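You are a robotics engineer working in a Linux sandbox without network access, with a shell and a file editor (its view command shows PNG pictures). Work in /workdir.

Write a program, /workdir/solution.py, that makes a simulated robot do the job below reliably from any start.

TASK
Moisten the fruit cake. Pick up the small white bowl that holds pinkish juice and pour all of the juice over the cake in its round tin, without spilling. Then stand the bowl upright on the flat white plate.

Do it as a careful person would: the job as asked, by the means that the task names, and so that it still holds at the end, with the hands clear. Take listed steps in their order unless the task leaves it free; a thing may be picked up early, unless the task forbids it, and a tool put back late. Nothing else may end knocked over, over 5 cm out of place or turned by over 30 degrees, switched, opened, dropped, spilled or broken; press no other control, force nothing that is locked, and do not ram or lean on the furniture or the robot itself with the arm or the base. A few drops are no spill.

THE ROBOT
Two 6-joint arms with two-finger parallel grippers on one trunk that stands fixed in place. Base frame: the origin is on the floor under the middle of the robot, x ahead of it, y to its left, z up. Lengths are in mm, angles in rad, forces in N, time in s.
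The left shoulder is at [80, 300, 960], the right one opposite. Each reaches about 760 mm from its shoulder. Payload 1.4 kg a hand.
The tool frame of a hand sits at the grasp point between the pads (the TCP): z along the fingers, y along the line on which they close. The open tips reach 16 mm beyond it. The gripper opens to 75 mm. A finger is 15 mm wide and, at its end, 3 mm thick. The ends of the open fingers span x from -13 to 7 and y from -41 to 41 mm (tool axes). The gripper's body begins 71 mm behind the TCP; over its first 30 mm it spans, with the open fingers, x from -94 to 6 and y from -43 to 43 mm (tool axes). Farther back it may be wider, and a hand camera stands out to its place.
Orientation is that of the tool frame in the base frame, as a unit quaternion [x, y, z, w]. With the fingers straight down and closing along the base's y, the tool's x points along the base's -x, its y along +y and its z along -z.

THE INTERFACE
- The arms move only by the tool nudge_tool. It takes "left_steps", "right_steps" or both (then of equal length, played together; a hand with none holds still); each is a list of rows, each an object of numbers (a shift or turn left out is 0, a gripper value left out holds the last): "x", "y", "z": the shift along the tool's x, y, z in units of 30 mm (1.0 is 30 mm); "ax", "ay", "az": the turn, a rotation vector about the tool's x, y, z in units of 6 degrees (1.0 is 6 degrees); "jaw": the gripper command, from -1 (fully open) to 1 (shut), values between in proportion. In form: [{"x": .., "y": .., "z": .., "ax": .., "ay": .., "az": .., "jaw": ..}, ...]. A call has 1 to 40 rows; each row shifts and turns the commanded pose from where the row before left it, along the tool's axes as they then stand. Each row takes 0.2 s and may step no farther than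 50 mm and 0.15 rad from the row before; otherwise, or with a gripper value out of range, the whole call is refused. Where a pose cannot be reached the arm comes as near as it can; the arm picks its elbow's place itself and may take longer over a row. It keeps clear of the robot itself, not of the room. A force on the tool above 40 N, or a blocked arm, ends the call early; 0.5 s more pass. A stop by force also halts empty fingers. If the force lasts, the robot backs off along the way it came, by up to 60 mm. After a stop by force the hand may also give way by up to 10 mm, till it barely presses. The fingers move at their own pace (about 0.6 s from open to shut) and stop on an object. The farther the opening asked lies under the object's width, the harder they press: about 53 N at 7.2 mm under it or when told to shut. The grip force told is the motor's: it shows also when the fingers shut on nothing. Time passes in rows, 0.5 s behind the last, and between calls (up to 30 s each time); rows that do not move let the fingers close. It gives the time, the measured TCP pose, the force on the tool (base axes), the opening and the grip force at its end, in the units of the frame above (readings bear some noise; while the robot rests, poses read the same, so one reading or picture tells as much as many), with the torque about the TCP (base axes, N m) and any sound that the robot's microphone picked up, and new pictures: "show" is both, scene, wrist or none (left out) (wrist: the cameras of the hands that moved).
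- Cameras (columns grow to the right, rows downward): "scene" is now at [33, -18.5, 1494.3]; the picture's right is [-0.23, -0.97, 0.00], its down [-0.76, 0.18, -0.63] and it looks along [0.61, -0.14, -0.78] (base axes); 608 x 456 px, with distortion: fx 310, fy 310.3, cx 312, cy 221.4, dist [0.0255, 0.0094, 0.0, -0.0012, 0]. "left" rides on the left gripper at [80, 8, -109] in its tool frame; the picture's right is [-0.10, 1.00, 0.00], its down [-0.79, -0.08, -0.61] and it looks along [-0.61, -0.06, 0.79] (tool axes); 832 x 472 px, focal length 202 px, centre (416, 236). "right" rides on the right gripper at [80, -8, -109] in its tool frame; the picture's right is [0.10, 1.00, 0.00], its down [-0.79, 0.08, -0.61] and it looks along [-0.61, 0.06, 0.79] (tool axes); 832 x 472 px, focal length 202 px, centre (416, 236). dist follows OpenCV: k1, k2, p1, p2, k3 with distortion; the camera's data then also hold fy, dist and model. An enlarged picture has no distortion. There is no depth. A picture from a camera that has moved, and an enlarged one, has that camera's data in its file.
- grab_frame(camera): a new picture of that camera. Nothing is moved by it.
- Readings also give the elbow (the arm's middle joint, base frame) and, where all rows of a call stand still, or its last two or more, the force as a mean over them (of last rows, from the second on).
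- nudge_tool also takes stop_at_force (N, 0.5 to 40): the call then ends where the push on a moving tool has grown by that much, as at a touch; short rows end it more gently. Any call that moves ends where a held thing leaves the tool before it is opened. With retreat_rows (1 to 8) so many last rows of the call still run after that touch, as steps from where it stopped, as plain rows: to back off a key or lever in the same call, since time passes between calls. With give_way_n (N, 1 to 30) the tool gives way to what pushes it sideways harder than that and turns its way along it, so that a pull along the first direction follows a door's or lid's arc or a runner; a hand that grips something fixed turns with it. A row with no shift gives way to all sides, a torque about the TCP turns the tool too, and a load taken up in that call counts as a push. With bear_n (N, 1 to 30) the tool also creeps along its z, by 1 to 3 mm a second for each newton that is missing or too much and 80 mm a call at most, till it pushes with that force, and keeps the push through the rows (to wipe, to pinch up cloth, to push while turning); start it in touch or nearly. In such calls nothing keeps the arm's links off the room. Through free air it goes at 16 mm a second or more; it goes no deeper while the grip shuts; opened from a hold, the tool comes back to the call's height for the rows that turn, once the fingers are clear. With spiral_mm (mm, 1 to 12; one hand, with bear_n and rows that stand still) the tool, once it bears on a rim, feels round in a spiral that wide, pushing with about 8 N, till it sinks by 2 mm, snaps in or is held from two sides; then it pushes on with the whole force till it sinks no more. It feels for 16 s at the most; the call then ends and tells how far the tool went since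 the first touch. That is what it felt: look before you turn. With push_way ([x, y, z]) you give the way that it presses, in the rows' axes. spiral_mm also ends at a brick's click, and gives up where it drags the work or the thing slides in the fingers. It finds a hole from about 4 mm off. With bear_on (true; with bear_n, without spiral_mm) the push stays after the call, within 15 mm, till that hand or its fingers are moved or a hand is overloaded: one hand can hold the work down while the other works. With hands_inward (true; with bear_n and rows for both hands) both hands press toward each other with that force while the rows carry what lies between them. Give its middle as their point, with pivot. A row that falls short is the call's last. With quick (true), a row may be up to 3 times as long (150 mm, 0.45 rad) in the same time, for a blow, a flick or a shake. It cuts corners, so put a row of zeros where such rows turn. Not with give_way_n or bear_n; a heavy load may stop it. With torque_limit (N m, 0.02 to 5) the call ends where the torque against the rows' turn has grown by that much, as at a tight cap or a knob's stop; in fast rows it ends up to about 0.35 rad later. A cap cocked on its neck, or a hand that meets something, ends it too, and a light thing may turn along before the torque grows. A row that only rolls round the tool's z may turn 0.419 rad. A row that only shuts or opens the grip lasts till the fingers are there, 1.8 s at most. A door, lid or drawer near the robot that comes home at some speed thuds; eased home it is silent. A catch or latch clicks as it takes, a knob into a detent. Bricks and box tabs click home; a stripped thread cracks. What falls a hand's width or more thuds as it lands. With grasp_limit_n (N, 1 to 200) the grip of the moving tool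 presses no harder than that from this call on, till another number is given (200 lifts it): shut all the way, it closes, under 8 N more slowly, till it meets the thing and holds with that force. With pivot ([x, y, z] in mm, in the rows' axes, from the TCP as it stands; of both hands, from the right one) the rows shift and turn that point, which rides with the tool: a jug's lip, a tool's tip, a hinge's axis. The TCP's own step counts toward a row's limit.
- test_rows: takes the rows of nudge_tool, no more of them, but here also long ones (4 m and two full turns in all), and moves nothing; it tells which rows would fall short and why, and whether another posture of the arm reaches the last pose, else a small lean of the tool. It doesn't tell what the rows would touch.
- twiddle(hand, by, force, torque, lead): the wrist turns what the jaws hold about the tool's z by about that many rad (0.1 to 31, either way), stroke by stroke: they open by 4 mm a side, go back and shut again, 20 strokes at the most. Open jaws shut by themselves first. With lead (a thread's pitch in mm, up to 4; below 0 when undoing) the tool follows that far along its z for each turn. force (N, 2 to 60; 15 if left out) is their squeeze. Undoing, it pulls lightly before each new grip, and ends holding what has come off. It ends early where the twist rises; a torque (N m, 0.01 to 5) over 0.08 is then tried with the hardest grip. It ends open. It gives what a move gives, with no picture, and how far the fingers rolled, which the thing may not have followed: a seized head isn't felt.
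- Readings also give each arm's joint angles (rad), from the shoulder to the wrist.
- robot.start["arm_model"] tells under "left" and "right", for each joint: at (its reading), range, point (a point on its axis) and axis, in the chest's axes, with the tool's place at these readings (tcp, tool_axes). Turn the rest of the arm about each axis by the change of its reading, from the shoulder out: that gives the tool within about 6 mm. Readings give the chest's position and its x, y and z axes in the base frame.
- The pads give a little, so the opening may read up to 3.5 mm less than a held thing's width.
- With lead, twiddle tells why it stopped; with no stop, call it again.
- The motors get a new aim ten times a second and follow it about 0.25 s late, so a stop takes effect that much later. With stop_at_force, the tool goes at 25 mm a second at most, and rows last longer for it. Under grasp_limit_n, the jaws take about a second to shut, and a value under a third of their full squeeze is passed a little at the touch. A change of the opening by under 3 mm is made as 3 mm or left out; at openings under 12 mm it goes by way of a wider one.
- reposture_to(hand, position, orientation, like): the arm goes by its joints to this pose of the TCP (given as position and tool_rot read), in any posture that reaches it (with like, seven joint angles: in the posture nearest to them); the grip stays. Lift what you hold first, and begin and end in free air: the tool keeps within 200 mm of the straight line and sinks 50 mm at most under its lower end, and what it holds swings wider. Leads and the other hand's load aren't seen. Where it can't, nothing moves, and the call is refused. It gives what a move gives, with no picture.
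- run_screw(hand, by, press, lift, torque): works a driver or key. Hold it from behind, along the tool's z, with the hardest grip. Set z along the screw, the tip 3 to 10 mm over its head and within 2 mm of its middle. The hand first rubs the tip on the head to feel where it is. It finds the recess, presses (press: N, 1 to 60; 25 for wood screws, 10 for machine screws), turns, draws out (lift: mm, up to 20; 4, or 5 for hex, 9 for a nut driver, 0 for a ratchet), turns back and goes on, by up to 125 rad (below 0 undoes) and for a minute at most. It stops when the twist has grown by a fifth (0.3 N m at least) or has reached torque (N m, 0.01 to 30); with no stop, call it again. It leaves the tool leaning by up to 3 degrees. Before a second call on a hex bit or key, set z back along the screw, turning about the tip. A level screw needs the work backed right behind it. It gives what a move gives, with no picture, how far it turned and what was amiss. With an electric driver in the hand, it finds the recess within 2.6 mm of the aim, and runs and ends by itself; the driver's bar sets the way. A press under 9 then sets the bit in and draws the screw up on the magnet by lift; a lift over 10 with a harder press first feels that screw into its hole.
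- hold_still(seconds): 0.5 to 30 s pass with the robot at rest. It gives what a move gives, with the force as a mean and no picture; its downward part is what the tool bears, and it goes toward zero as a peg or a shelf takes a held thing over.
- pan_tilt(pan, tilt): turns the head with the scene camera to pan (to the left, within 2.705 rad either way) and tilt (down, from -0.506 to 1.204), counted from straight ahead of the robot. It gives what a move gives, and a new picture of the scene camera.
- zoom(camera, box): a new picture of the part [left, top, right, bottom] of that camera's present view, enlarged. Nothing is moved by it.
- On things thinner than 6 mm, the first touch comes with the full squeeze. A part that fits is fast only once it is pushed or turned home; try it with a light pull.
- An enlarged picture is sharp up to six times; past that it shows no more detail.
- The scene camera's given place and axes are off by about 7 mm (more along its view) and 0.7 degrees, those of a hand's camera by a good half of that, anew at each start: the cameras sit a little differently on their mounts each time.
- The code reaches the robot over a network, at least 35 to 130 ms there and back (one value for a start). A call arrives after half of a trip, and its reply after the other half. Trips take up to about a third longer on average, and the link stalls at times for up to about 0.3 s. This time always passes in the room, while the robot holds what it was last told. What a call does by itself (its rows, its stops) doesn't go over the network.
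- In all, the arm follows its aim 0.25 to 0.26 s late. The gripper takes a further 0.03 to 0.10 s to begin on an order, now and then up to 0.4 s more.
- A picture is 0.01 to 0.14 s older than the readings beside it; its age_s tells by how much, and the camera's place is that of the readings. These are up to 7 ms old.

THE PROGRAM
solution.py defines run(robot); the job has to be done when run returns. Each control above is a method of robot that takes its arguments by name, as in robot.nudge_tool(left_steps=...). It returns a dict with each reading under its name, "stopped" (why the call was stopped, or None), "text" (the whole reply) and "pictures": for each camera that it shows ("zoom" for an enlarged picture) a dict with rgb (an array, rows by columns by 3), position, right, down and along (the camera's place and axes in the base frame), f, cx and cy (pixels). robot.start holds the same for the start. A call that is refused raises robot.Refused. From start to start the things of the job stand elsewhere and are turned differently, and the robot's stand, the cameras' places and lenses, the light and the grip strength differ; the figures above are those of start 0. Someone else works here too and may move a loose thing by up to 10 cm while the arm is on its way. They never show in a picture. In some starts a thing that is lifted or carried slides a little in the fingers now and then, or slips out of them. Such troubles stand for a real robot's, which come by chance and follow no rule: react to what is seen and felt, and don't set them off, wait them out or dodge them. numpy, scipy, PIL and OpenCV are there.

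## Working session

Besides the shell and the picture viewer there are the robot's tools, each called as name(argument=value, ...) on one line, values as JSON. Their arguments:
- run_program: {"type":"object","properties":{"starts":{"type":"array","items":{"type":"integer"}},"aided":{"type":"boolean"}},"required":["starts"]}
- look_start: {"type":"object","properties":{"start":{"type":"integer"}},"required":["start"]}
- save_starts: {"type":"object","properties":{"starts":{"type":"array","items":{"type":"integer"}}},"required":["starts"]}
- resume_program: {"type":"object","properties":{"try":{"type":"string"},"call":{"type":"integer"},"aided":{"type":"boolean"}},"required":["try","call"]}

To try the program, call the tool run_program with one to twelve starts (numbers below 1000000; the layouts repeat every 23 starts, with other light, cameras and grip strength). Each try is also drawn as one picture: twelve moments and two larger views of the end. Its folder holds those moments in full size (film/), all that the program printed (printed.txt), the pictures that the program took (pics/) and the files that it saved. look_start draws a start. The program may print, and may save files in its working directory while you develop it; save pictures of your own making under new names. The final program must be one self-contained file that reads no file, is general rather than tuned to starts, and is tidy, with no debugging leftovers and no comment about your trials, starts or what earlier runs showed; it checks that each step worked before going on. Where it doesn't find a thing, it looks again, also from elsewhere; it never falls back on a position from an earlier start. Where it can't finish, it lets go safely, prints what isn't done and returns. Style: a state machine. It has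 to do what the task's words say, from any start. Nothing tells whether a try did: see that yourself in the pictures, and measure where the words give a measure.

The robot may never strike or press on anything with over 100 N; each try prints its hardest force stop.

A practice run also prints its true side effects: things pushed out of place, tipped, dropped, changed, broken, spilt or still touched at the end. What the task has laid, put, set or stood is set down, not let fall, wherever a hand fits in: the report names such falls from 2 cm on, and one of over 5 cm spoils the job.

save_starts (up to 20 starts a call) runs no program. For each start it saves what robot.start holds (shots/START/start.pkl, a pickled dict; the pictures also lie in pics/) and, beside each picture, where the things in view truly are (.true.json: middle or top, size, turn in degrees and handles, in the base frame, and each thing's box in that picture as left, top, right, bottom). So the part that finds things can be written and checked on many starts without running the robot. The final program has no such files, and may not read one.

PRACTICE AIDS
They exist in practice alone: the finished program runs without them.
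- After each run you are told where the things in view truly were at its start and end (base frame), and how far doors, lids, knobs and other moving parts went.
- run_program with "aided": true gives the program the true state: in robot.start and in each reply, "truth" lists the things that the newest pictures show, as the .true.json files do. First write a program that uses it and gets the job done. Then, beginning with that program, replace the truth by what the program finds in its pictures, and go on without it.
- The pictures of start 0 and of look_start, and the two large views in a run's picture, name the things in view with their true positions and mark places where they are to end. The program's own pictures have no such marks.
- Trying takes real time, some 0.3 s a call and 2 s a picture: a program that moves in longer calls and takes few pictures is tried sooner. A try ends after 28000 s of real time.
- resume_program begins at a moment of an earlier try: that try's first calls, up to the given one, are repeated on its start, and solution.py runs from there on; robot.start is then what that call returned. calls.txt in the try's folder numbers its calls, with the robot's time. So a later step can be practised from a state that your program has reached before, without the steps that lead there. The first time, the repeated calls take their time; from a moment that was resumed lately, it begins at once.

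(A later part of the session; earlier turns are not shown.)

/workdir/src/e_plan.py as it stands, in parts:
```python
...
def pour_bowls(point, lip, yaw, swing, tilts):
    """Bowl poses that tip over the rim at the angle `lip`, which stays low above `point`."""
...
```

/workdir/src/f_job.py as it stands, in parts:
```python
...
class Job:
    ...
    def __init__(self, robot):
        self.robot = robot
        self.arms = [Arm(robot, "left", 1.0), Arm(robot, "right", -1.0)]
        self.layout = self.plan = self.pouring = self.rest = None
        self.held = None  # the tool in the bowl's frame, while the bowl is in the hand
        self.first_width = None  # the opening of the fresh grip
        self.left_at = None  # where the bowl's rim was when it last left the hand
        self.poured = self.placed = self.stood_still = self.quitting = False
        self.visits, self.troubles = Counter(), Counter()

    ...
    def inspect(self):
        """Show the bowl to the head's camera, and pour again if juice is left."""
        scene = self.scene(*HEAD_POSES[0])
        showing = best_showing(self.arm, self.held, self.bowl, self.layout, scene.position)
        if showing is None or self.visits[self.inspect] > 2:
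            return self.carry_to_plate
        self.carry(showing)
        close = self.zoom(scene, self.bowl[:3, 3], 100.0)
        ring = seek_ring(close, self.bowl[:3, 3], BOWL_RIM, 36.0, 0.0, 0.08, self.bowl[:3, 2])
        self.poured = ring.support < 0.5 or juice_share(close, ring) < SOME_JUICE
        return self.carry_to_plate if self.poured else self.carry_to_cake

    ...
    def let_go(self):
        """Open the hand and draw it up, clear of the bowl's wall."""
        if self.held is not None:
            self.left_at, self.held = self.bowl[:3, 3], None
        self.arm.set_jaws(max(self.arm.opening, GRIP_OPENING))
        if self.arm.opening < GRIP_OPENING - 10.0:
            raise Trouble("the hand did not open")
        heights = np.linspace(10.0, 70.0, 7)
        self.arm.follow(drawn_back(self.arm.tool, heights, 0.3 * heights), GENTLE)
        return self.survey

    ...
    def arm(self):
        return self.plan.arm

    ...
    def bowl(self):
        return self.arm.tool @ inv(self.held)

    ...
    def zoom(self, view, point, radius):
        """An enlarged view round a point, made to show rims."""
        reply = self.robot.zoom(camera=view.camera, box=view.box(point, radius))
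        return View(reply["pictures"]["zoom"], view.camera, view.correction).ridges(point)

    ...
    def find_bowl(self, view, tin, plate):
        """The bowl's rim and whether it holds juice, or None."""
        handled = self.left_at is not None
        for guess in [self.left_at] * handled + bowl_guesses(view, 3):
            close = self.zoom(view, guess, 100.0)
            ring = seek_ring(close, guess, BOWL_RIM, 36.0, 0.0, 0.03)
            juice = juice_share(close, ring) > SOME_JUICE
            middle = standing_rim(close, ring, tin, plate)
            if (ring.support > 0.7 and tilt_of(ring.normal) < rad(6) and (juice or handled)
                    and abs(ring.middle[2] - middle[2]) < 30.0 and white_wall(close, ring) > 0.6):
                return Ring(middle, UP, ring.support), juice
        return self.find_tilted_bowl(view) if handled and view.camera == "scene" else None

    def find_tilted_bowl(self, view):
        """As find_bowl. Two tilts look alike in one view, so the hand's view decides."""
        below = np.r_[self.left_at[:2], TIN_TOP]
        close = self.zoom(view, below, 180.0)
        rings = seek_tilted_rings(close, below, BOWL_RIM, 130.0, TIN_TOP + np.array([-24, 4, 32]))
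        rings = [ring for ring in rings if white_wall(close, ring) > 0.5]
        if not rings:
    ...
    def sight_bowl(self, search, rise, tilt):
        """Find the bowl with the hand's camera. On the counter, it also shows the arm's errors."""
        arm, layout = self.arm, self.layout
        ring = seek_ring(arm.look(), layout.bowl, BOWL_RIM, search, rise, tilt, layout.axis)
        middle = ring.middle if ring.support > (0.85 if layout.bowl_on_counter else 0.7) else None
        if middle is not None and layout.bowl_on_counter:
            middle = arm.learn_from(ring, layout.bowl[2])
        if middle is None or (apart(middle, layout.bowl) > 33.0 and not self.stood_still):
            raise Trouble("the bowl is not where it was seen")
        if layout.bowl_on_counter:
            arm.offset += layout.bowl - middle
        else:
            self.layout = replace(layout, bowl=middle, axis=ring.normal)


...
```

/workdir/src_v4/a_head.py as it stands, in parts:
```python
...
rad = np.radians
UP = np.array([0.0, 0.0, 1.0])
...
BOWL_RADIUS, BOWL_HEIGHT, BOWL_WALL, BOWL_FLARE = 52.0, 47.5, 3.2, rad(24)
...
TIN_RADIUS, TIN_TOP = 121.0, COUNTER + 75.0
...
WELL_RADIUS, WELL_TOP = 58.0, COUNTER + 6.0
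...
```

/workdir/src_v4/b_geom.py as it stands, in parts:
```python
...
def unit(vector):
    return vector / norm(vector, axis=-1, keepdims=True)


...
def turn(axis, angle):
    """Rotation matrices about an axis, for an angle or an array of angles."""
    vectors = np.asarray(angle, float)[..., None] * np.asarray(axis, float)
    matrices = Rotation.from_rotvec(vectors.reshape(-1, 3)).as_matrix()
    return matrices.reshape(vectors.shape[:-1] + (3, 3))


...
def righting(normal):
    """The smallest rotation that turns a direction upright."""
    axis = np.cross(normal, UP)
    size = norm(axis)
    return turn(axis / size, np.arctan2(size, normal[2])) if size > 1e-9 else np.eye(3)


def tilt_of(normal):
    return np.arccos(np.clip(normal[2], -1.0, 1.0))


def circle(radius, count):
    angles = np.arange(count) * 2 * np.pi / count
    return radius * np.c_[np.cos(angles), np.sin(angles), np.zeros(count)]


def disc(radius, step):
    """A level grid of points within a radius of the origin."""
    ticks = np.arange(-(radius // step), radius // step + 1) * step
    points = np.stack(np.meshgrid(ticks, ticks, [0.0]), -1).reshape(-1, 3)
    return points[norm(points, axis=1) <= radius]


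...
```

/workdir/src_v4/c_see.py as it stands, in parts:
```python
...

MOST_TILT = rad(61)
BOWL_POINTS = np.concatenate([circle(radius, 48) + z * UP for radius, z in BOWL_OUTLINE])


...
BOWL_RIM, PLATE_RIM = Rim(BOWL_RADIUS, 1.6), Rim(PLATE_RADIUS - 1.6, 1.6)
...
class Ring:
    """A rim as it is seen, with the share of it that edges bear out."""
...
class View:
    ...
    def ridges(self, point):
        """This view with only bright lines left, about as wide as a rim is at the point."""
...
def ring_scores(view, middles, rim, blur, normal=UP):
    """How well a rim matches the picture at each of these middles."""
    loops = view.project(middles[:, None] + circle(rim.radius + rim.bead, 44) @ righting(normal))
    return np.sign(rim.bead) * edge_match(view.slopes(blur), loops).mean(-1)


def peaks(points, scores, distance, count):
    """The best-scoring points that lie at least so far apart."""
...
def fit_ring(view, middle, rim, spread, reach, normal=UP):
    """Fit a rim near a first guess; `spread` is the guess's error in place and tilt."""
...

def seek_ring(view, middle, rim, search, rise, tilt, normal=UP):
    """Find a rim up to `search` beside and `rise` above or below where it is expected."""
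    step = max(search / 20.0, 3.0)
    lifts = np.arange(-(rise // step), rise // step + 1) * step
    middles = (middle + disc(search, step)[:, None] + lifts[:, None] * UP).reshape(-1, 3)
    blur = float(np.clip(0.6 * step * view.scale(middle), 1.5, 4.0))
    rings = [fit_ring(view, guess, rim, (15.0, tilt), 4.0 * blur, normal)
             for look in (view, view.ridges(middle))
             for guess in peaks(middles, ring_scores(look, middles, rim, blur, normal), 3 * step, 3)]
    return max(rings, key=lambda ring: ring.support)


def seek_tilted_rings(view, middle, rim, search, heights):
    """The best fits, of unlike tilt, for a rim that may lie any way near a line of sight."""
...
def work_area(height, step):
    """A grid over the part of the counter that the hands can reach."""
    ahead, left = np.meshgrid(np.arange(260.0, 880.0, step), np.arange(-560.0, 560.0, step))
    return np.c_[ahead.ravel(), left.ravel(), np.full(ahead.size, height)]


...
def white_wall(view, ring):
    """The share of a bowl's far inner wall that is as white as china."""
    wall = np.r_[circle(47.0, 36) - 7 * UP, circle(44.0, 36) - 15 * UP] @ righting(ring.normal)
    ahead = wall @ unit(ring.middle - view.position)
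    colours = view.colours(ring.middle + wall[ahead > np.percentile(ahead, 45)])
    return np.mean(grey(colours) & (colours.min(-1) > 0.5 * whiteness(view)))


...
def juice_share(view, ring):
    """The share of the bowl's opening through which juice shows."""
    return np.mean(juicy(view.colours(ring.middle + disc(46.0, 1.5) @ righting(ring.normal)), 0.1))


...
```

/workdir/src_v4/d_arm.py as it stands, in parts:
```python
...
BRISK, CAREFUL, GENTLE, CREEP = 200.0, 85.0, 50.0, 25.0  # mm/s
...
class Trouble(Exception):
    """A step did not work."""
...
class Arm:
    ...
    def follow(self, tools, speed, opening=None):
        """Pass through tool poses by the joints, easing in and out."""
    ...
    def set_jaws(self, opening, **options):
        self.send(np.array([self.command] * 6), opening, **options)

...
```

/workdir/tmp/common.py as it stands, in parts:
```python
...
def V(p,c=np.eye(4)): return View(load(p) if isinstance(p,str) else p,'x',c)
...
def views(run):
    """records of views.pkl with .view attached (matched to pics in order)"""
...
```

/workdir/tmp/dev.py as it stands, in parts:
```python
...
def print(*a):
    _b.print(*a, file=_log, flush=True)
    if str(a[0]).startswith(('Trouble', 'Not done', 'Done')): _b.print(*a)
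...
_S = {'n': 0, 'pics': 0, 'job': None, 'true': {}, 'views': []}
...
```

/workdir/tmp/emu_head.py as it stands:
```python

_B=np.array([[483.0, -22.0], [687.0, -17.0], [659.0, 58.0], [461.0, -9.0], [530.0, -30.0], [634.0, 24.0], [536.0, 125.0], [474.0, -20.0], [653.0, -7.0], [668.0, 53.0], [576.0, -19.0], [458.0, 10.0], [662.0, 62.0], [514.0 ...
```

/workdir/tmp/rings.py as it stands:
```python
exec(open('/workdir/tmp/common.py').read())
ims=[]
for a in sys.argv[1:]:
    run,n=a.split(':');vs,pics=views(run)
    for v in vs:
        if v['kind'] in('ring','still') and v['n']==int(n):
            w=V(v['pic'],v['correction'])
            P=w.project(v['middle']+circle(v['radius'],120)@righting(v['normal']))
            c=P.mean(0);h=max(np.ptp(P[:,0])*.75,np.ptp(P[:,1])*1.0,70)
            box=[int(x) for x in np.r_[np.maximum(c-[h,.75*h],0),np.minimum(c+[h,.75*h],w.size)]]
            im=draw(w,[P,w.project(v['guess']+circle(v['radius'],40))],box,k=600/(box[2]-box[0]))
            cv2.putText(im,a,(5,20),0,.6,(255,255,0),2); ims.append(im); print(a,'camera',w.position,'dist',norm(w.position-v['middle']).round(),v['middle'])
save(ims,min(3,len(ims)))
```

View /workdir/runs/024_start238/film.png

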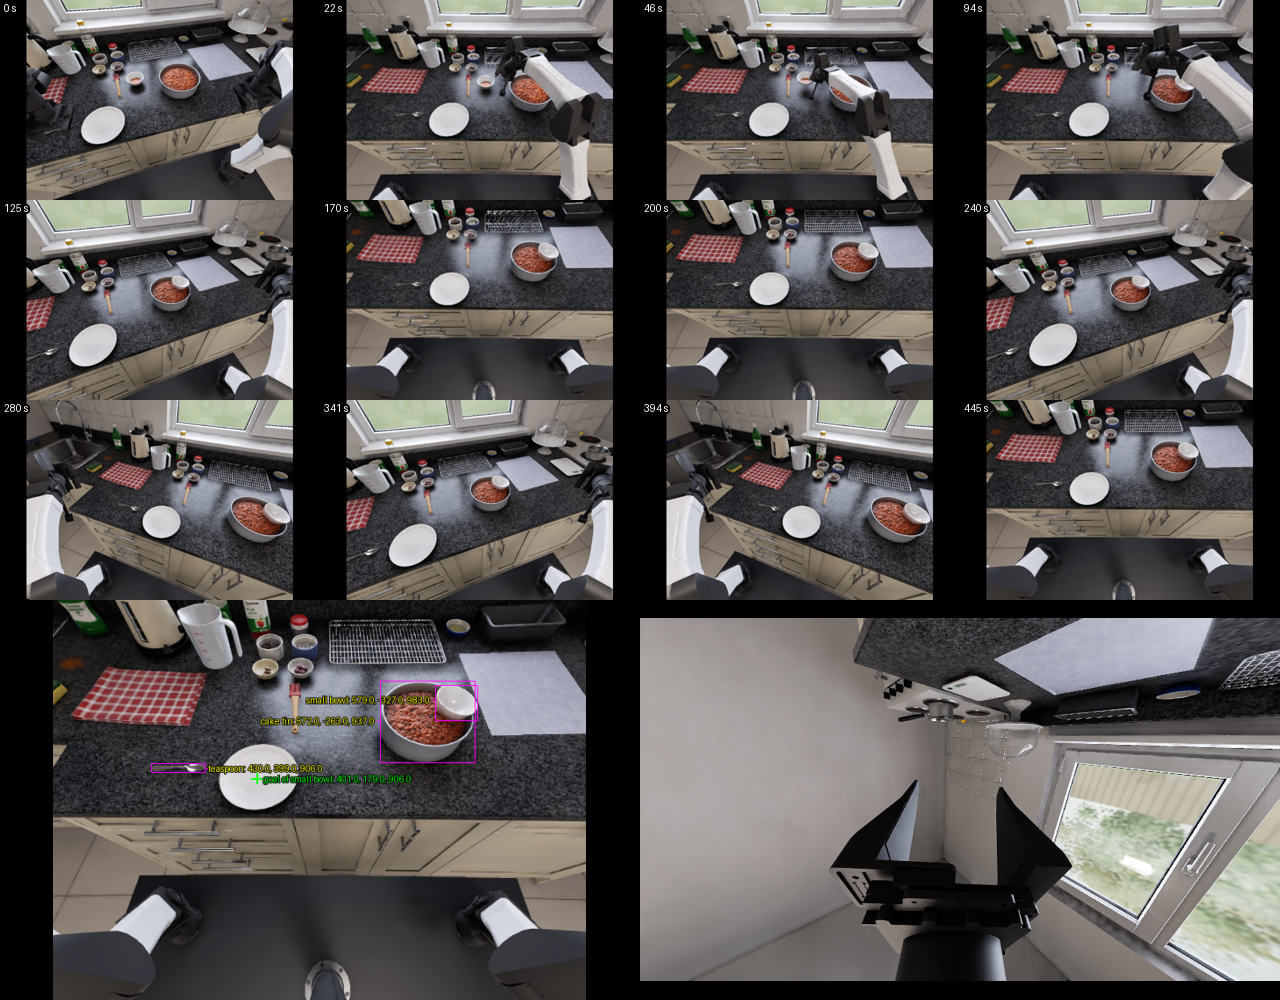

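```bash
cd /workdir && python3 tmp/rings.py 024_start233:10 024_start238:100 024_start238:62; grep -h "seek_ring: R52" runs/02[0-4]*/log.txt | wc -l; python3 - <<'P'
import glob,re,numpy as np
out=[]
for f in glob.glob('/workdir/runs/02[0-4]*/log.txt'):
    st=None
    for l in open(f):
        if l.startswith('=='): st=l[3:].strip()
        m=re.search(r'seek_ring: R(\d+).*sup ([\d.]+)',l)
        if m and st in('approach','aim','carry_to_plate','inspect'): out.append((st,float(m.group(2)),f.split('/')[-2]))
        m=re.search(r'still_there: (\w+) R(\d+).*sup ([\d.]+)',l)
        if m: out.append(('still'+m.group(2)+m.group(1),float(m.group(3)),f.split('/')[-2]))
for st in sorted({o[0] for o in out}):
    v=sorted((o[1],o[2]) for o in out if o[0]==st); print(st,len(v),v[:9], 'median',v[len(v)//2][0])
P
```

```text
024_start233:10 camera [ 249.7  -21.  1073.1] dist 251.0 [464.1 -14.4 942. ]
024_start238:100 camera [ 176.   261.7 1198.5] dist 873.0 [975.6  40.6 925.5]
024_start238:62 camera [ 177.   260.5 1199.1] dist 911.0 [1009.9   29.   913.2]
422
aim 65 [(0.89, '020_start106'), (0.93, '022_start152'), (0.97, '020_start60'), (0.97, '021_start205'), (0.97, '023_start175'), (0.98, '021_start212'), (0.98, '024_start237'), (0.98, '024_start241'), (0.99, '020_start23')] median 1.0
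approach 70 [(0.7, '024_start230'), (0.74, '022_start175'), (0.84, '024_start233'), (0.9, '020_start106'), (0.9, '024_start236'), (0.98, '021_start205'), (0.98, '024_start234'), (0.98, '024_start237'), (0.99, '021_start200')] median 1.0
carry_to_plate 45 [(0.61, '020_start43'), (0.77, '024_start235'), (0.78, '020_start38'), (0.8, '020_start38'), (0.85, '024_start236'), (0.87, '024_start231'), (0.88, '024_start232'), (0.88, '024_start236'), (0.89, '022_start152')] median 1.0
inspect 36 [(0.17, '023_start221'), (0.22, '020_start32'), (0.23, '024_start231'), (0.27, '024_start235'), (0.5, '021_start206'), (0.53, '021_start211'), (0.53, '022_start201'), (0.53, '024_start234'), (0.55, '021_start205')] median 0.74
still118False 1 [(0.96, '024_start231')] median 0.96
still118True 40 [(0.48, '022_start152'), (0.58, '024_start239'), (0.59, '021_start201'), (0.62, '023_start221'), (0.63, '020_start23'), (0.65, '020_start106'), (0.69, '022_start201'), (0.7, '020_start35'), (0.72, '020_start60')] median 0.87
still98False 1 [(0.43, '024_start235')] median 0.43
still98True 38 [(0.68, '024_start231'), (0.77, '022_start152'), (0.79, '024_start237'), (0.8, '020_start43'), (0.81, '020_start38'), (0.81, '024_start236'), (0.87, '021_start207'), (0.88, '022_start129'), (0.93, '024_start236')] median 1.0
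```

View /workdir/tmp/o.png

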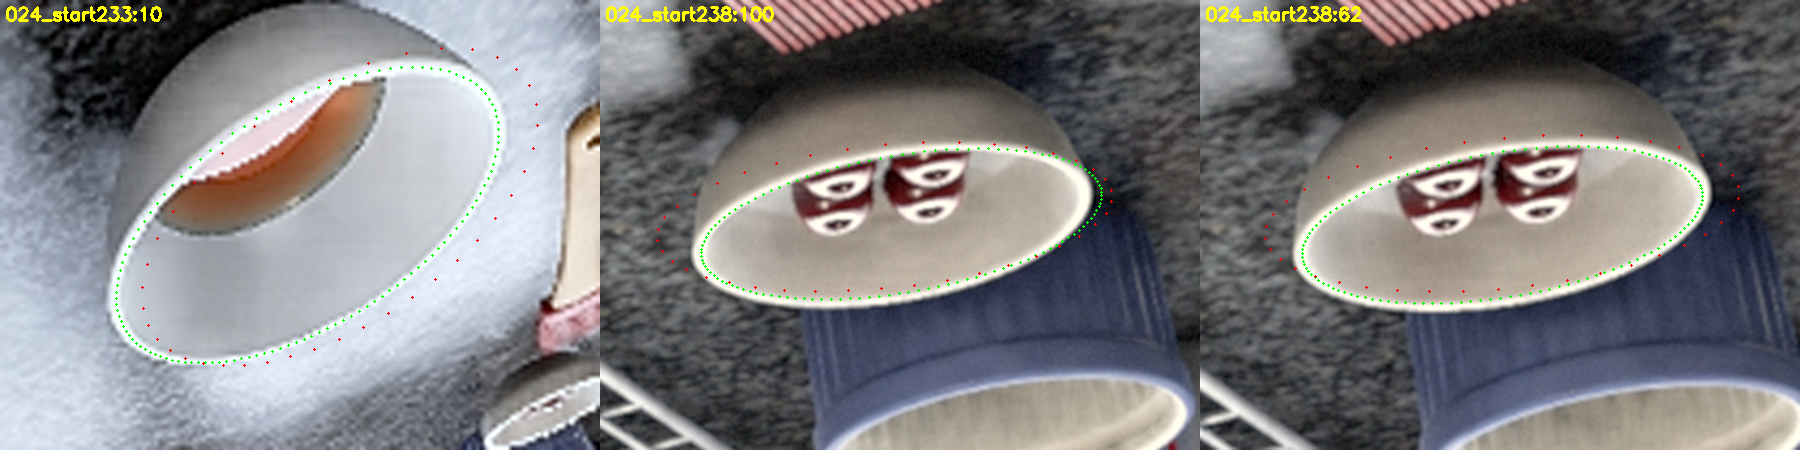

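```bash
cd /workdir && python3 tmp/rings.py 022_start175:10 024_start230:10 020_start43:$(grep -B1 "R98.*sup 0.61" runs/020_start43/log.txt | grep -o '#[0-9]*' | tr -d '#' | head -1) 2>&1 | tail -3; grep -h "juice_share" runs/02[0-4]*/log.txt | awk '{print $2, $4}' | sort -n | awk '$1>0.001' | head -30 | tr '\n' ';'; grep -n "sup 0.74" -B6 -A6 runs/022_start175/log.txt | cut -c1-200
```

```text
    if v['kind'] in('ring','still') and v['n']==int(n):
                                                ~~~^^^
ValueError: invalid literal for int() with base 10: ''
0.002 0.78;0.002 0.85;0.003 0.55;0.003 0.72;0.003 0.82;0.003 0.90;0.004 0.62;0.004 0.82;0.007 0.85;0.008 0.78;0.010 0.82;0.014 0.90;0.020 0.80;0.021 0.28;0.024 0.85;0.030 0.25;0.033 0.30;0.055 0.93;0.055 0.93;0.056 0.93;0.056 0.97;0.059 0.90;0.118 0.68;0.160 1.00;0.161 1.00;0.161 1.00;0.161 1.00;0.170 0.15;0.176 0.78;0.182 0.78;85-      juice_share: 0.161 wall 1.00 (0.0s)
86-== approach
87-      best_plan: None (0.3s)
88-      best_plan: left finger 1 lean 63 skew 20 yaw 200 pours False cost 15.60 (0.4s)
89-    #35 l 19r t=94.8 at [ 588.5  131.8 1049.2] cmderr [-2.1  2.5 -7.4] dq [ 0.2  0.8 -0.5  1.2  0.1 -0.3] bias [0. 0. 0. 0. 0. 0.] spare 2 w 52.9 F 7  
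90-    #36 l  1r t=95.5 at [ 590.9  130.8 1046.2] cmderr [  0.3   1.5 -10.4] dq [ 0.2  1.2 -0.3  0.5  0.1 -0.4] bias [0. 0. 0. 0. 0. 0.] spare 2 w 52.9 F 10  
91:      seek_ring: R52 [810.   86.1 924.1] off [ 26.3  12.6 -23.4] tilt [-1.7  2.4] sup 0.74 (1.9s)
92-Trouble in approach: the bowl is not where it was seen
93-== recover
94-== survey
95-    #37 l  4r t=98.9 at [ 584.4  133.7 1053.2] cmderr [ 2.   0.1 -5.5] dq [ 0.1 -0.1  1.4 -1.1 -0.1  0. ] bias [0. 0. 0. 0. 0. 0.] spare 2 w 52.9 F 2  
96-    #38 l 19r t=103.5 at [ 267.3  561.6 1153.9] cmderr [ -0.7  -0.5 -19.4] dq [-0.1  0.4  1.9  0.6  0.2  0.4] bias [0. 0. 0. 0. 0. 0.] spare 194 w 75.1 F 7  
97-    #39 pan_tilt {'pan': 0.0, 'tilt': 0.85} t=104.6
```

```bash
cd /workdir && python3 tmp/rings.py 022_start175:36 024_start230:10 024_start231:$(awk '/#[0-9]+/{match($0,/#[0-9]+/);n=substr($0,RSTART+1,RLENGTH-1)} /R52.*sup 0.23/{print n}' runs/024_start231/log.txt | head -1) 023_start221:30 024_start235:$(awk '/#[0-9]+/{match($0,/#[0-9]+/);n=substr($0,RSTART+1,RLENGTH-1)} /R52.*sup 0.27/{print n}' runs/024_start235/log.txt | head -1) 021_start211:$(awk '/#[0-9]+/{match($0,/#[0-9]+/);n=substr($0,RSTART+1,RLENGTH-1)} /R52.*sup 0.53/{print n}' runs/021_start211/log.txt | head -1)
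```

```text
022_start175:36 camera [ 504.4  220.4 1085.2] dist 371.0 [810.   86.1 924.1]
024_start230:10 camera [ 348.1 -168.2 1077.7] dist 235.0 [ 554.4 -100.3  989. ]
024_start231:36 camera [  37.7    0.1 1497.9] dist 789.0 [ 566.4 -381.3 1052.8]
023_start221:30 camera [  37.7    0.  1497.8] dist 741.0 [ 627.2 -143.  1072. ]
024_start235:51 camera [  37.6    0.1 1497.6] dist 763.0 [ 641.6 -172.7 1064. ]
021_start211:29 camera [  22.     8.  1497.8] dist 663.0 [ 513.5 -189.8 1099.2]
```

View /workdir/tmp/o.png

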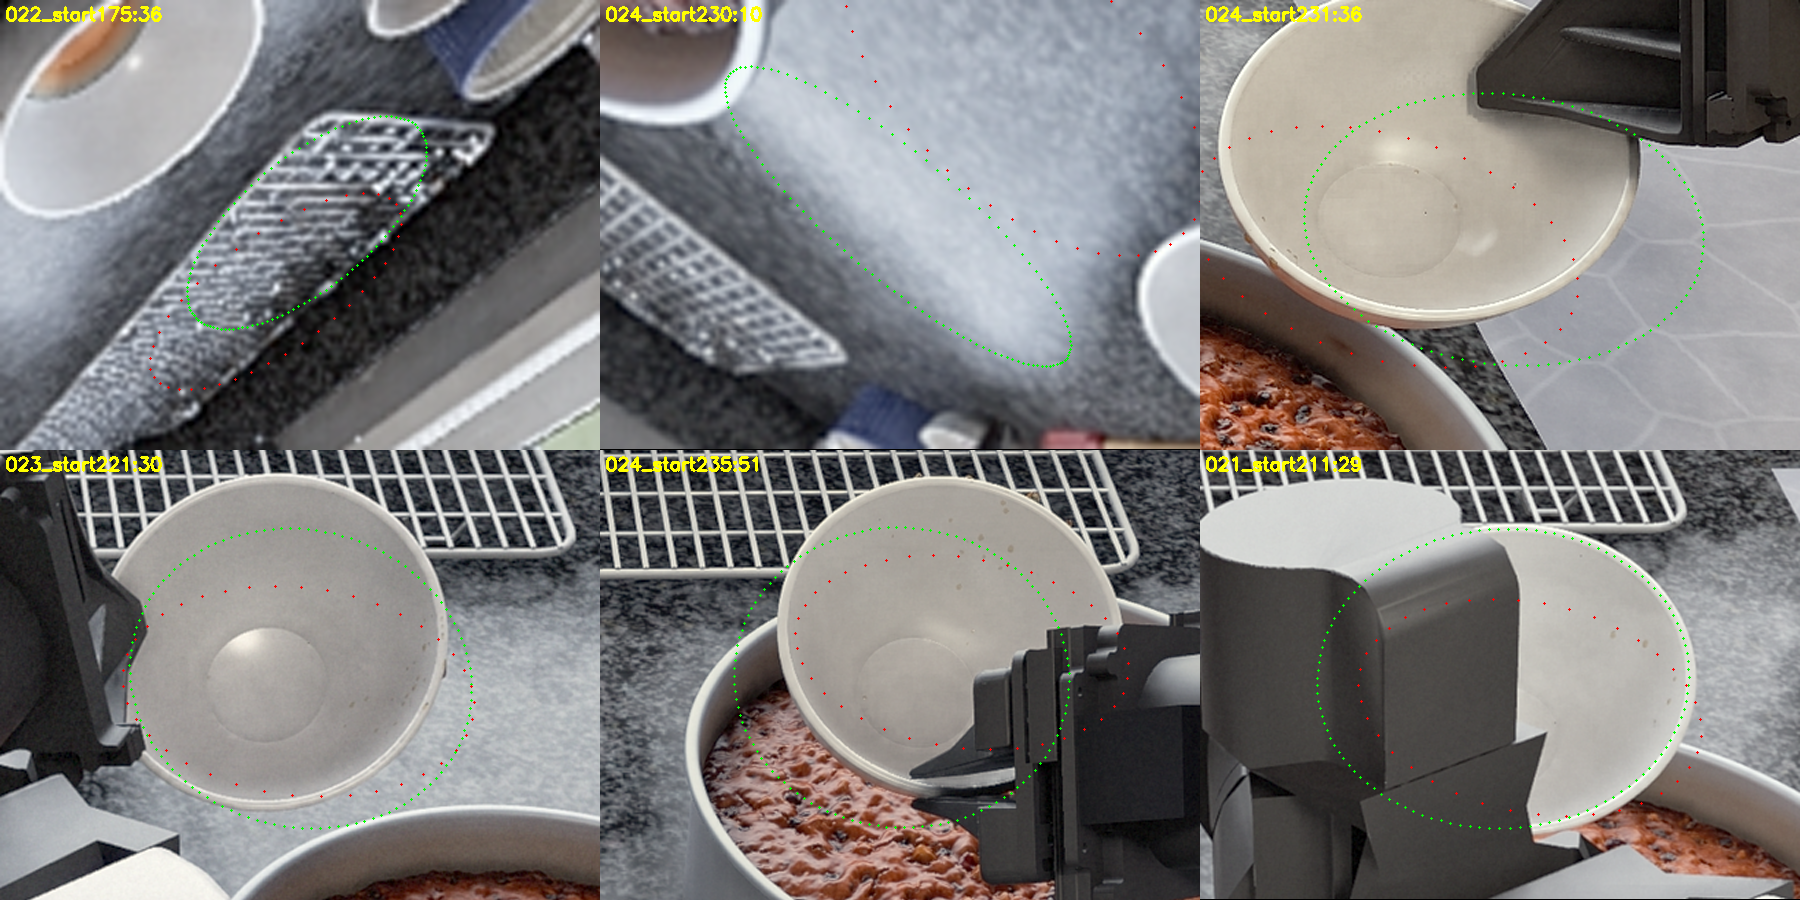

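```bash
cd /workdir && cat > tmp/t22.py <<'P'
exec(open('tmp/common.py').read())
res=[]
for d in sorted(glob.glob('/workdir/runs/02[0-4]*')):
    run=os.path.basename(d)
    vs,pics=views(run)
    for v in vs:
        if v['kind']=='ring' and v['camera']=='scene' and v['radius']==52 and len(v['args'])==4 and v['args'][2]==0.08:
            w=V(v['pic']).ridges(v['guess']);g=v['guess'];n=v['args'][3]
            t=time.time()
            a=seek_ring(w,g,BOWL_RIM,36.,0.,.08,n)
            R=righting(n).T
            b=max((seek_ring(w,g,BOWL_RIM,36.,0.,.08,R@turn(tv,1.0)@UP) for tv in np.r_[np.zeros((1,3)),circle(rad(12),4)]),key=lambda r:r.support)
            s=unit(w.position-g)
            c=seek_ring(w,g,BOWL_RIM,45.,0.,.15,unit(n+0.4*s))
            e=seek_ring(w,g,BOWL_RIM,60.,0.,.15,n)
            print(run,v['n'],*(f"{r.support:.2f}/{juice_share(w,r):.2f}" for r in (a,b,c,e)),b.middle-g,round(np.degrees(np.arccos(b.normal@n))),f'{time.time()-t:.0f}s',flush=True)
P
python3 tmp/t22.py
```

```text
020_start106 62 0.74/0.00 0.76/0.00 0.73/0.00 0.74/0.00 [ 2.1  2.7 -3.1] 2 5s
020_start23 31 0.82/0.00 0.82/0.00 0.82/0.00 0.82/0.00 [-0.7 -7.4 -7.9] 3 4s
020_start24 33 0.68/0.02 0.69/0.02 0.67/0.02 0.67/0.02 [ 4.1 -0.1  3.7] 2 4s
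020_start32 65 0.24/0.12 0.75/0.00 0.73/0.00 0.29/0.29 [ 0.9 -2.9 10.4] 4 5s
020_start35 34 0.75/0.00 0.75/0.00 0.75/0.00 0.75/0.00 [ -4.1  -2.4 -13.9] 2 5s
020_start38 62 0.75/0.00 0.78/0.00 0.73/0.00 0.76/0.00 [-16.1   0.5   8.4] 4 4s
020_start43 29 0.78/0.00 0.82/0.00 0.81/0.00 0.79/0.00 [ 10.   -7.  -17.5] 4 5s
020_start60 64 0.71/0.01 0.71/0.01 0.71/0.01 0.71/0.01 [14.6 12.3 -2.1] 3 5s
021_start200 30 0.67/0.00 0.70/0.00 0.68/0.00 0.67/0.01 [-5.5 -2.9 15.1] 4 4s
021_start201 30 0.62/0.00 0.64/0.00 0.63/0.00 0.62/0.00 [-19.6   2.5   5.3] 6 5s
021_start202 29 0.71/0.00 0.71/0.00 0.70/0.00 0.71/0.00 [ 1.2  6.3 -9.8] 2 4s
021_start203 34 0.73/0.00 0.73/0.00 0.73/0.00 0.78/0.00 [  6.1 -10.9   7. ] 1 5s
021_start205 30 0.53/0.00 0.57/0.00 0.41/0.00 0.52/0.00 [ 2.1  3.7 14.5] 3 5s
021_start206 31 0.50/0.00 0.50/0.00 0.46/0.00 0.41/0.00 [ 30.6 -17.2  -5.8] 6 5s
021_start207 30 0.89/0.00 0.91/0.00 0.89/0.00 0.89/0.00 [30.5 -7.7  0.9] 8 5s
021_start209 31 0.76/0.00 0.78/0.00 0.79/0.00 0.78/0.00 [ -7.8 -10.4   2.2] 3 5s
021_start211 29 0.52/0.00 0.52/0.00 0.52/0.00 0.52/0.00 [-8.2 13.4 30.5] 6 5s
021_start212 31 0.78/0.00 0.78/0.00 0.78/0.00 0.77/0.00 [ 24.1   2.5 -10.9] 2 5s
021_start213 30 0.73/0.03 0.78/0.02 0.73/0.02 0.75/0.03 [ 4.  -6.7  3.5] 2 5s
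022_start152 30 0.78/0.00 0.78/0.00 0.77/0.00 0.78/0.00 [  0.5  -0.5 -10.4] 3 4s
022_start201 30 0.53/0.00 0.57/0.00 0.56/0.00 0.53/0.00 [-24.7   3.7   4.6] 5 5s
022_start207 61 0.84/0.00 0.84/0.00 0.84/0.00 0.84/0.00 [29.  -9.8  3.7] 7 4s
022_start60 72 0.75/0.01 0.75/0.01 0.74/0.01 0.74/0.01 [14.4 13.8 -1.9] 2 4s
023_start175 89 0.74/0.00 0.74/0.00 0.74/0.00 0.74/0.00 [5.3 4.6 7. ] 4 4s
023_start198 30 0.78/0.00 0.79/0.00 0.78/0.00 0.23/0.33 [9.9 3.5 2.4] 5 5s
023_start221 30 0.17/0.00 0.86/0.00 0.84/0.00 0.29/0.00 [34.3  3.2 -6.9] 9 5s
024_start230 67 0.85/0.00 0.86/0.00 0.85/0.00 0.85/0.00 [6.6 5.  6.5] 3 4s
024_start231 36 0.23/0.01 0.82/0.02 0.81/0.02 0.24/0.00 [ 22.7 -13.4  15.8] 0 5s
024_start232 75 0.76/0.01 0.76/0.01 0.75/0.01 0.76/0.01 [10.1 -5.8 -2.1] 7 4s
024_start234 62 0.53/0.00 0.53/0.00 0.54/0.00 0.52/0.00 [ 38.2  -6.3 -11.6] 5 5s
024_start235 51 0.27/0.11 0.76/0.00 0.52/0.00 0.51/0.38 [4.4 4.1 3.7] 7 5s
024_start236 29 0.76/0.00 0.77/0.00 0.77/0.00 0.76/0.00 [ 13.7  -2.8 -10.1] 2 5s
024_start237 57 0.86/0.21 0.87/0.21 0.86/0.21 0.85/0.21 [ 7.8 -0.1  7.7] 9 4s
024_start239 30 0.69/0.00 0.73/0.00 0.50/0.00 0.31/0.23 [13.3 -7.4 -4.2] 5 5s
024_start240 30 0.82/0.00 0.82/0.00 0.82/0.00 0.81/0.00 [10.5 -0.4  1.7] 5 4s
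024_start241 44 0.84/0.00 0.84/0.00 0.84/0.00 0.83/0.00 [ 8.8  2.6 -2.3] 3 4s
```

```bash
cd /workdir && python3 - <<'P'
p='src/f_job.py';s=open(p).read()
s=s.replace('''        close = self.zoom(scene, self.bowl[:3, 3], 100.0)
        ring = seek_ring(close, self.bowl[:3, 3], BOWL_RIM, 36.0, 0.0, 0.08, self.bowl[:3, 2])
''','''        middle, axes = self.bowl[:3, 3], turn(disc(rad(12), rad(12)), 1.0) @ self.bowl[:3, 2]
        close = self.zoom(scene, middle, 100.0)
        ring = best_ring(seek_ring(close, middle, BOWL_RIM, 36.0, 0.0, 0.08, axis) for axis in axes)
''')
s=s.replace('''            self.left_at, self.held = self.bowl[:3, 3], None
''','''            self.left_at, self.held = np.r_[self.bowl[:2, 3], WELL_TOP + BOWL_HEIGHT], None
''')
s=s.replace("# where the bowl's rim was when it last left the hand","# where the bowl is to be looked for, once it has left the hand")
s=s.replace('''        handled = self.left_at is not None
        for guess''','''        handled, place = self.left_at is not None, self.left_at
        for guess''')
s=s.replace('''            if (ring.support > 0.7 and tilt_of(ring.normal) < rad(6) and (juice or handled)
                    and abs(ring.middle[2] - middle[2]) < 30.0 and white_wall(close, ring) > 0.6):
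                return Ring(middle, UP, ring.support), juice
        return self.find_tilted_bowl(view) if handled and view.camera == "scene" else None

    def find_tilted_bowl(self, view):
        """As find_bowl. Two tilts look alike in one view, so the hand's view decides."""
        below = np.r_[self.left_at[:2], TIN_TOP]
        close = self.zoom(view, below, 180.0)
        rings = seek_tilted_rings(close, below, BOWL_RIM, 130.0, TIN_TOP + np.array([-24, 4, 32]))
''','''            if (ring.support > 0.7 and white_wall(close, ring) > 0.6 and (juice or handled)
                    and abs(ring.middle[2] - middle[2]) < 30.0 and middle[0] < FARTHEST):
                if tilt_of(ring.normal) < rad(6):
                    return Ring(middle, UP, ring.support), juice
                place = middle
        return self.find_tilted_bowl(view, place) if handled and view.camera == "scene" else None

    def find_tilted_bowl(self, view, place):
        """As find_bowl, near a place. Two tilts look alike in one view, so the hand's decides."""
        place = np.r_[place[:2], TIN_TOP]
        close = self.zoom(view, place, 180.0)
        rings = seek_tilted_rings(close, place, BOWL_RIM, 130.0, TIN_TOP + np.array([-24, 4, 32]))
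''')
s=s.replace("ring.support > (0.85 if layout.bowl_on_counter else 0.7)","ring.support > (0.8 if layout.bowl_on_counter else 0.7)")
open(p,'w').write(s)
p='src/c_see.py';s=open(p).read()
s=s.replace("MOST_TILT = rad(61)\n","MOST_TILT = rad(61)\nNEAREST, FARTHEST, WIDEST = 260.0, 880.0, 560.0  # the part of the counter that is searched\n")
s=s.replace('''    """A grid over the part of the counter that the hands can reach."""
    ahead, left = np.meshgrid(np.arange(260.0, 880.0, step), np.arange(-560.0, 560.0, step))''','''    """A grid over the part of the counter that the hands can reach."""
    ahead, left = np.meshgrid(np.arange(NEAREST, FARTHEST, step), np.arange(-WIDEST, WIDEST, step))''')
s=s.replace('''    rings = [fit_ring(view, guess, rim, (15.0, tilt), 4.0 * blur, normal)
             for look in (view, view.ridges(middle))
             for guess in peaks(middles, ring_scores(look, middles, rim, blur, normal), 3 * step, 3)]
    return max(rings, key=lambda ring: ring.support)
''','''    guesses = [guess for look in (view, view.ridges(middle)) for guess in
               peaks(middles, ring_scores(look, middles, rim, blur, normal), 3 * step, 3)]
    return best_ring(fit_ring(view, at, rim, (15.0, tilt), 4.0 * blur, normal) for at in guesses)
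''')
s=s.replace('''def seek_ring(''','''def best_ring(rings):
    return max(rings, key=lambda ring: ring.support)


def seek_ring(''')
open(p,'w').write(s)
P
cat > tmp/emu_body2.py <<'P'
_done=set()
def _once(k):
    if k in _done: return False
    _done.add(k); print('EMULATE', k); return True
def _L(): 
    if 'L' not in _S: _S['L']=int(np.argmin(norm(_B-_S['true']['small bowl'][:2],axis=1)))
    return _S['L']
def _hook(name, before=None, after=None):
    f=getattr(Job,name)
    @_ft.wraps(f)
    def g(self):
        if before: before(self)
        r=f(self)
        if after: after(self)
        return r
    setattr(Job,name,g)
def _drop(j):
    j.arm.set_jaws(22.0); j.arm.set_jaws(0.0); raise Trouble('emulated drop')
_hook('survey',after=lambda j:_L())
def _ap(j):
    if _L() in (8,3) and _once('slip over cake'): _drop(j)
def _bp(j):
    if _L()==10 and _once('slip mid pour'):
        j.arm.follow(pour_bowls(*j.pouring,np.linspace(0,rad(60),9))@j.held,GENTLE); _drop(j)
    if _L()==6 and _once('slip before pour'): _drop(j)
_hook('pour',_bp,_ap)
def _cc(j):
    if _L()==4 and _once('slip at top of lift'): _drop(j)
_hook('carry_to_cake',_cc)
def _cp(j):
    if _L() in (0,16) and _once('slip near plate'): _drop(j)
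_hook('carry_to_plate',after=_cp)
P
cat tmp/emu_head.py tmp/emu_body2.py > tmp/emu.py; ./build.sh dev tmp/emu.py
```

```text
1467 solution.py
```

run_program(starts=[238,256,257,259,263,253,246], aided=true)

```text
start 238: the program ran to its end; ended at 233 s after 101 calls; force stops 0; side effects: none; picture: runs/025_start238/film.png
truly, at the start (base frame, mm): small bowl middle [653.0, -7.0, 925.0], turned 59.0 degrees; cake tin middle [572.0, -263.0, 937.0], turned -65.0 degrees; plate top [401.0, 179.0, 906.0], turned 74.0 degrees; side plate middle [401.0, 179.0, 910.0], turned 74.0 degrees; teaspoon middle [430.0, 399.0, 906.0], turned -90.0 degrees; top drawer middle [532.0, 400.0, 779.0], slid to 0.0 (shut 0.0, open 475.0); fruit cake middle [573.0, -262.0, 930.0]; pastry brush middle [662.0, 105.0, 906.0], turned 4.0 degrees
truly, at the end (base frame, mm): small bowl middle [399.0, 183.0, 931.0], turned 95.0 degrees; cake tin middle [572.0, -263.0, 937.0], turned -65.0 degrees; plate top [401.0, 179.0, 906.0], turned 75.0 degrees; teaspoon middle [430.0, 399.0, 906.0], turned -90.0 degrees
truly, parts that move: top drawer slides from 0 (shut) to 475 (open) mm: 0 at the start, 0 to 0 on the way, 0 at the end; second drawer slides from 0 (shut) to 475 (open) mm: 0 at the start, 0 to 0 on the way, 0 at the end
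Trouble in pour: emulated drop
Done: the juice is on the cake and the bowl stands on the plate.

start 256: the program ran to its end; ended at 274 s after 145 calls; force stops 0; side effects: none; picture: runs/025_start256/film.png
truly, at the start (base frame, mm): small bowl middle [461.0, -9.0, 925.0], turned 162.0 degrees; cake tin middle [408.0, -244.0, 937.0], turned -91.0 degrees; plate top [403.0, 191.0, 906.0], turned -96.0 degrees; side plate middle [403.0, 191.0, 910.0], turned -96.0 degrees; teaspoon middle [430.0, 399.0, 906.0], turned -90.0 degrees; fruit cake middle [409.0, -244.0, 930.0]; top drawer middle [532.0, 400.0, 779.0], slid to 0.0 (shut 0.0, open 475.0); pastry brush middle [662.0, 105.0, 906.0], turned 4.0 degrees
truly, at the end (base frame, mm): small bowl middle [429.0, -182.0, 983.0], turned 111.0 degrees; cake tin middle [408.0, -244.0, 937.0], turned -91.0 degrees; plate top [403.0, 191.0, 906.0], turned -96.0 degrees; teaspoon middle [430.0, 399.0, 906.0], turned -90.0 degrees; fruit cake middle [409.0, -244.0, 930.0]
truly, parts that move: top drawer slides from 0 (shut) to 475 (open) mm: 0 at the start, 0 to 0 on the way, 0 at the end; left middle cupboard door turns from 0 (shut) to 108 (open) degrees: 0 at the start, 0 to 0 on the way, 0 at the end
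Trouble in pour: emulated drop
Trouble in survey: not found: bowl
Trouble in survey: not found: bowl
Trouble in survey: not found: bowl
Not done: the bowl does not stand upright on the plate.

start 257: the program ran to its end; ended at 170 s after 67 calls; force stops 0; side effects: none; picture: runs/025_start257/film.png
truly, at the start (base frame, mm): small bowl middle [530.0, -30.0, 925.0], turned -90.0 degrees; cake tin middle [533.0, -265.0, 937.0], turned -53.0 degrees; plate top [421.0, 162.0, 906.0], turned -78.0 degrees; teaspoon middle [430.0, 399.0, 906.0], turned -90.0 degrees; side plate middle [421.0, 162.0, 910.0], turned -78.0 degrees; top drawer middle [532.0, 400.0, 779.0], slid to 0.0 (shut 0.0, open 475.0); fruit cake middle [533.0, -264.0, 930.0]; pastry brush middle [662.0, 105.0, 906.0], turned 4.0 degrees
truly, at the end (base frame, mm): small bowl middle [423.0, 161.0, 931.0], turned -62.0 degrees; cake tin middle [533.0, -265.0, 937.0], turned -53.0 degrees; plate top [421.0, 162.0, 906.0], turned -78.0 degrees; teaspoon middle [430.0, 399.0, 906.0], turned -90.0 degrees; fruit cake middle [533.0, -264.0, 930.0]
truly, parts that move: top drawer slides from 0 (shut) to 475 (open) mm: 0 at the start, 0 to 0 on the way, 0 at the end; second drawer slides from 0 (shut) to 475 (open) mm: 0 at the start, 0 to 0 on the way, 0 at the end
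Trouble in carry_to_cake: emulated drop
Done: the juice is on the cake and the bowl stands on the plate.

start 259: the program ran to its end; ended at 245 s after 140 calls; force stops 0; side effects: none; picture: runs/025_start259/film.png
truly, at the start (base frame, mm): small bowl middle [536.0, 125.0, 925.0], turned -12.0 degrees; cake tin middle [520.0, -125.0, 937.0], turned 67.0 degrees; plate top [550.0, 300.0, 906.0], turned -90.0 degrees; side plate middle [550.0, 300.0, 910.0], turned -90.0 degrees; fruit cake middle [519.0, -125.0, 930.0]; teaspoon middle [530.0, 549.0, 906.0], turned -90.0 degrees; right middle cupboard door middle [434.0, -199.0, 511.0], turned to 0.0 degrees (shut 0.0, open 108.0); top drawer middle [632.0, 550.0, 779.0], slid to 0.0 (shut 0.0, open 475.0); left middle cupboard door middle [434.0, 99.0, 511.0], turned to 0.0 degrees (shut 0.0, open 108.0)
truly, at the end (base frame, mm): small bowl middle [468.0, -172.0, 982.0], turned -34.0 degrees; cake tin middle [520.0, -125.0, 937.0], turned 67.0 degrees; plate top [550.0, 300.0, 906.0], turned -90.0 degrees; teaspoon middle [530.0, 549.0, 906.0], turned -90.0 degrees
truly, parts that move: right middle cupboard door turns from 0 (shut) to 108 (open) degrees: 0 at the start, 0 to 0 on the way, 0 at the end; top drawer slides from 0 (shut) to 475 (open) mm: 0 at the start, 0 to 0 on the way, 0 at the end; left middle cupboard door turns from 0 (shut) to 108 (open) degrees: 0 at the start, 0 to 0 on the way, 0 at the end
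Trouble in pour: emulated drop
Trouble in survey: not found: bowl
Trouble in survey: not found: bowl
Trouble in survey: not found: bowl
Not done: the juice has not been poured over the cake.
Not done: the bowl does not stand upright on the plate.

start 263: the program ran to its end; ended at 187 s after 82 calls; force stops 0; side effects: none; picture: runs/025_start263/film.png
truly, at the start (base frame, mm): small bowl middle [576.0, -19.0, 925.0], turned -95.0 degrees; cake tin middle [588.0, -253.0, 937.0], turned 8.0 degrees; plate top [392.0, 199.0, 906.0], turned 82.0 degrees; side plate middle [392.0, 199.0, 910.0], turned 82.0 degrees; teaspoon middle [430.0, 449.0, 906.0], turned -90.0 degrees; top drawer middle [532.0, 450.0, 779.0], slid to 0.0 (shut 0.0, open 475.0); pastry brush middle [662.0, 155.0, 906.0], turned 4.0 degrees; fruit cake middle [588.0, -252.0, 930.0]
truly, at the end (base frame, mm): small bowl middle [397.0, 204.0, 931.0], turned -107.0 degrees; cake tin middle [588.0, -253.0, 937.0], turned 8.0 degrees; plate top [392.0, 199.0, 906.0], turned 82.0 degrees; teaspoon middle [430.0, 449.0, 906.0], turned -90.0 degrees; side plate middle [392.0, 199.0, 910.0], turned 82.0 degrees
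truly, parts that move: top drawer slides from 0 (shut) to 475 (open) mm: 0 at the start, 0 to 0 on the way, 0 at the end; second drawer slides from 0 (shut) to 475 (open) mm: 0 at the start, 0 to 0 on the way, 0 at the end
Trouble in pour: emulated drop
Done: the juice is on the cake and the bowl stands on the plate.

start 253: the program ran to its end; ended at 190 s after 75 calls; force stops 0; side effects: juice bowl was dropped, not set down; picture: runs/025_start253/film.png
truly, at the start (base frame, mm): small bowl middle [483.0, -22.0, 925.0], turned -94.0 degrees; cake tin middle [567.0, -279.0, 937.0], turned -58.0 degrees; plate top [427.0, 159.0, 906.0], turned 174.0 degrees; teaspoon middle [430.0, 399.0, 906.0], turned -90.0 degrees; side plate middle [427.0, 159.0, 910.0], turned 174.0 degrees; top drawer middle [532.0, 400.0, 779.0], slid to 0.0 (shut 0.0, open 475.0); fruit cake middle [568.0, -278.0, 930.0]; pastry brush middle [662.0, 105.0, 906.0], turned 4.0 degrees
truly, at the end (base frame, mm): small bowl middle [431.0, 156.0, 931.0], turned -67.0 degrees; cake tin middle [567.0, -279.0, 937.0], turned -58.0 degrees; plate top [427.0, 159.0, 906.0], turned 174.0 degrees; teaspoon middle [430.0, 399.0, 906.0], turned -90.0 degrees
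truly, parts that move: top drawer slides from 0 (shut) to 475 (open) mm: 0 at the start, 0 to 0 on the way, 0 at the end; second drawer slides from 0 (shut) to 475 (open) mm: 0 at the start, 0 to 0 on the way, 0 at the end
Trouble in carry_to_plate: emulated drop
Trouble in approach: the bowl is not where it was seen
Done: the juice is on the cake and the bowl stands on the plate.

start 246: the program ran to its end; ended at 292 s after 109 calls; force stops 0; side effects: juice bowl was dropped, not set down; picture: runs/025_start246/film.png
truly, at the start (base frame, mm): small bowl middle [492.0, -52.0, 925.0], turned -175.0 degrees; cake tin middle [480.0, -285.0, 937.0], turned -13.0 degrees; plate top [432.0, 178.0, 906.0], turned -177.0 degrees; teaspoon middle [430.0, 399.0, 906.0], turned -90.0 degrees; side plate middle [432.0, 178.0, 910.0], turned -177.0 degrees; fruit cake middle [480.0, -284.0, 930.0]; top drawer middle [532.0, 400.0, 779.0], slid to 0.0 (shut 0.0, open 475.0); pastry brush middle [662.0, 105.0, 906.0], turned 4.0 degrees
truly, at the end (base frame, mm): small bowl middle [401.0, 133.0, 934.0], turned -158.0 degrees; cake tin middle [480.0, -285.0, 937.0], turned -13.0 degrees; plate top [432.0, 178.0, 906.0], turned -177.0 degrees; teaspoon middle [430.0, 399.0, 906.0], turned -90.0 degrees; fruit cake middle [480.0, -284.0, 930.0]
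truly, parts that move: top drawer slides from 0 (shut) to 475 (open) mm: 0 at the start, 0 to 0 on the way, 0 at the end; left middle cupboard door turns from 0 (shut) to 108 (open) degrees: 0 at the start, 0 to 0 on the way, 0 at the end
Trouble in carry_to_plate: emulated drop
Trouble in take: the bowl's wall is not between the fingers
Trouble in take: the bowl's wall is not between the fingers
Trouble in take: the bowl's wall is not between the fingers
Not done: the bowl does not stand upright on the plate.
```

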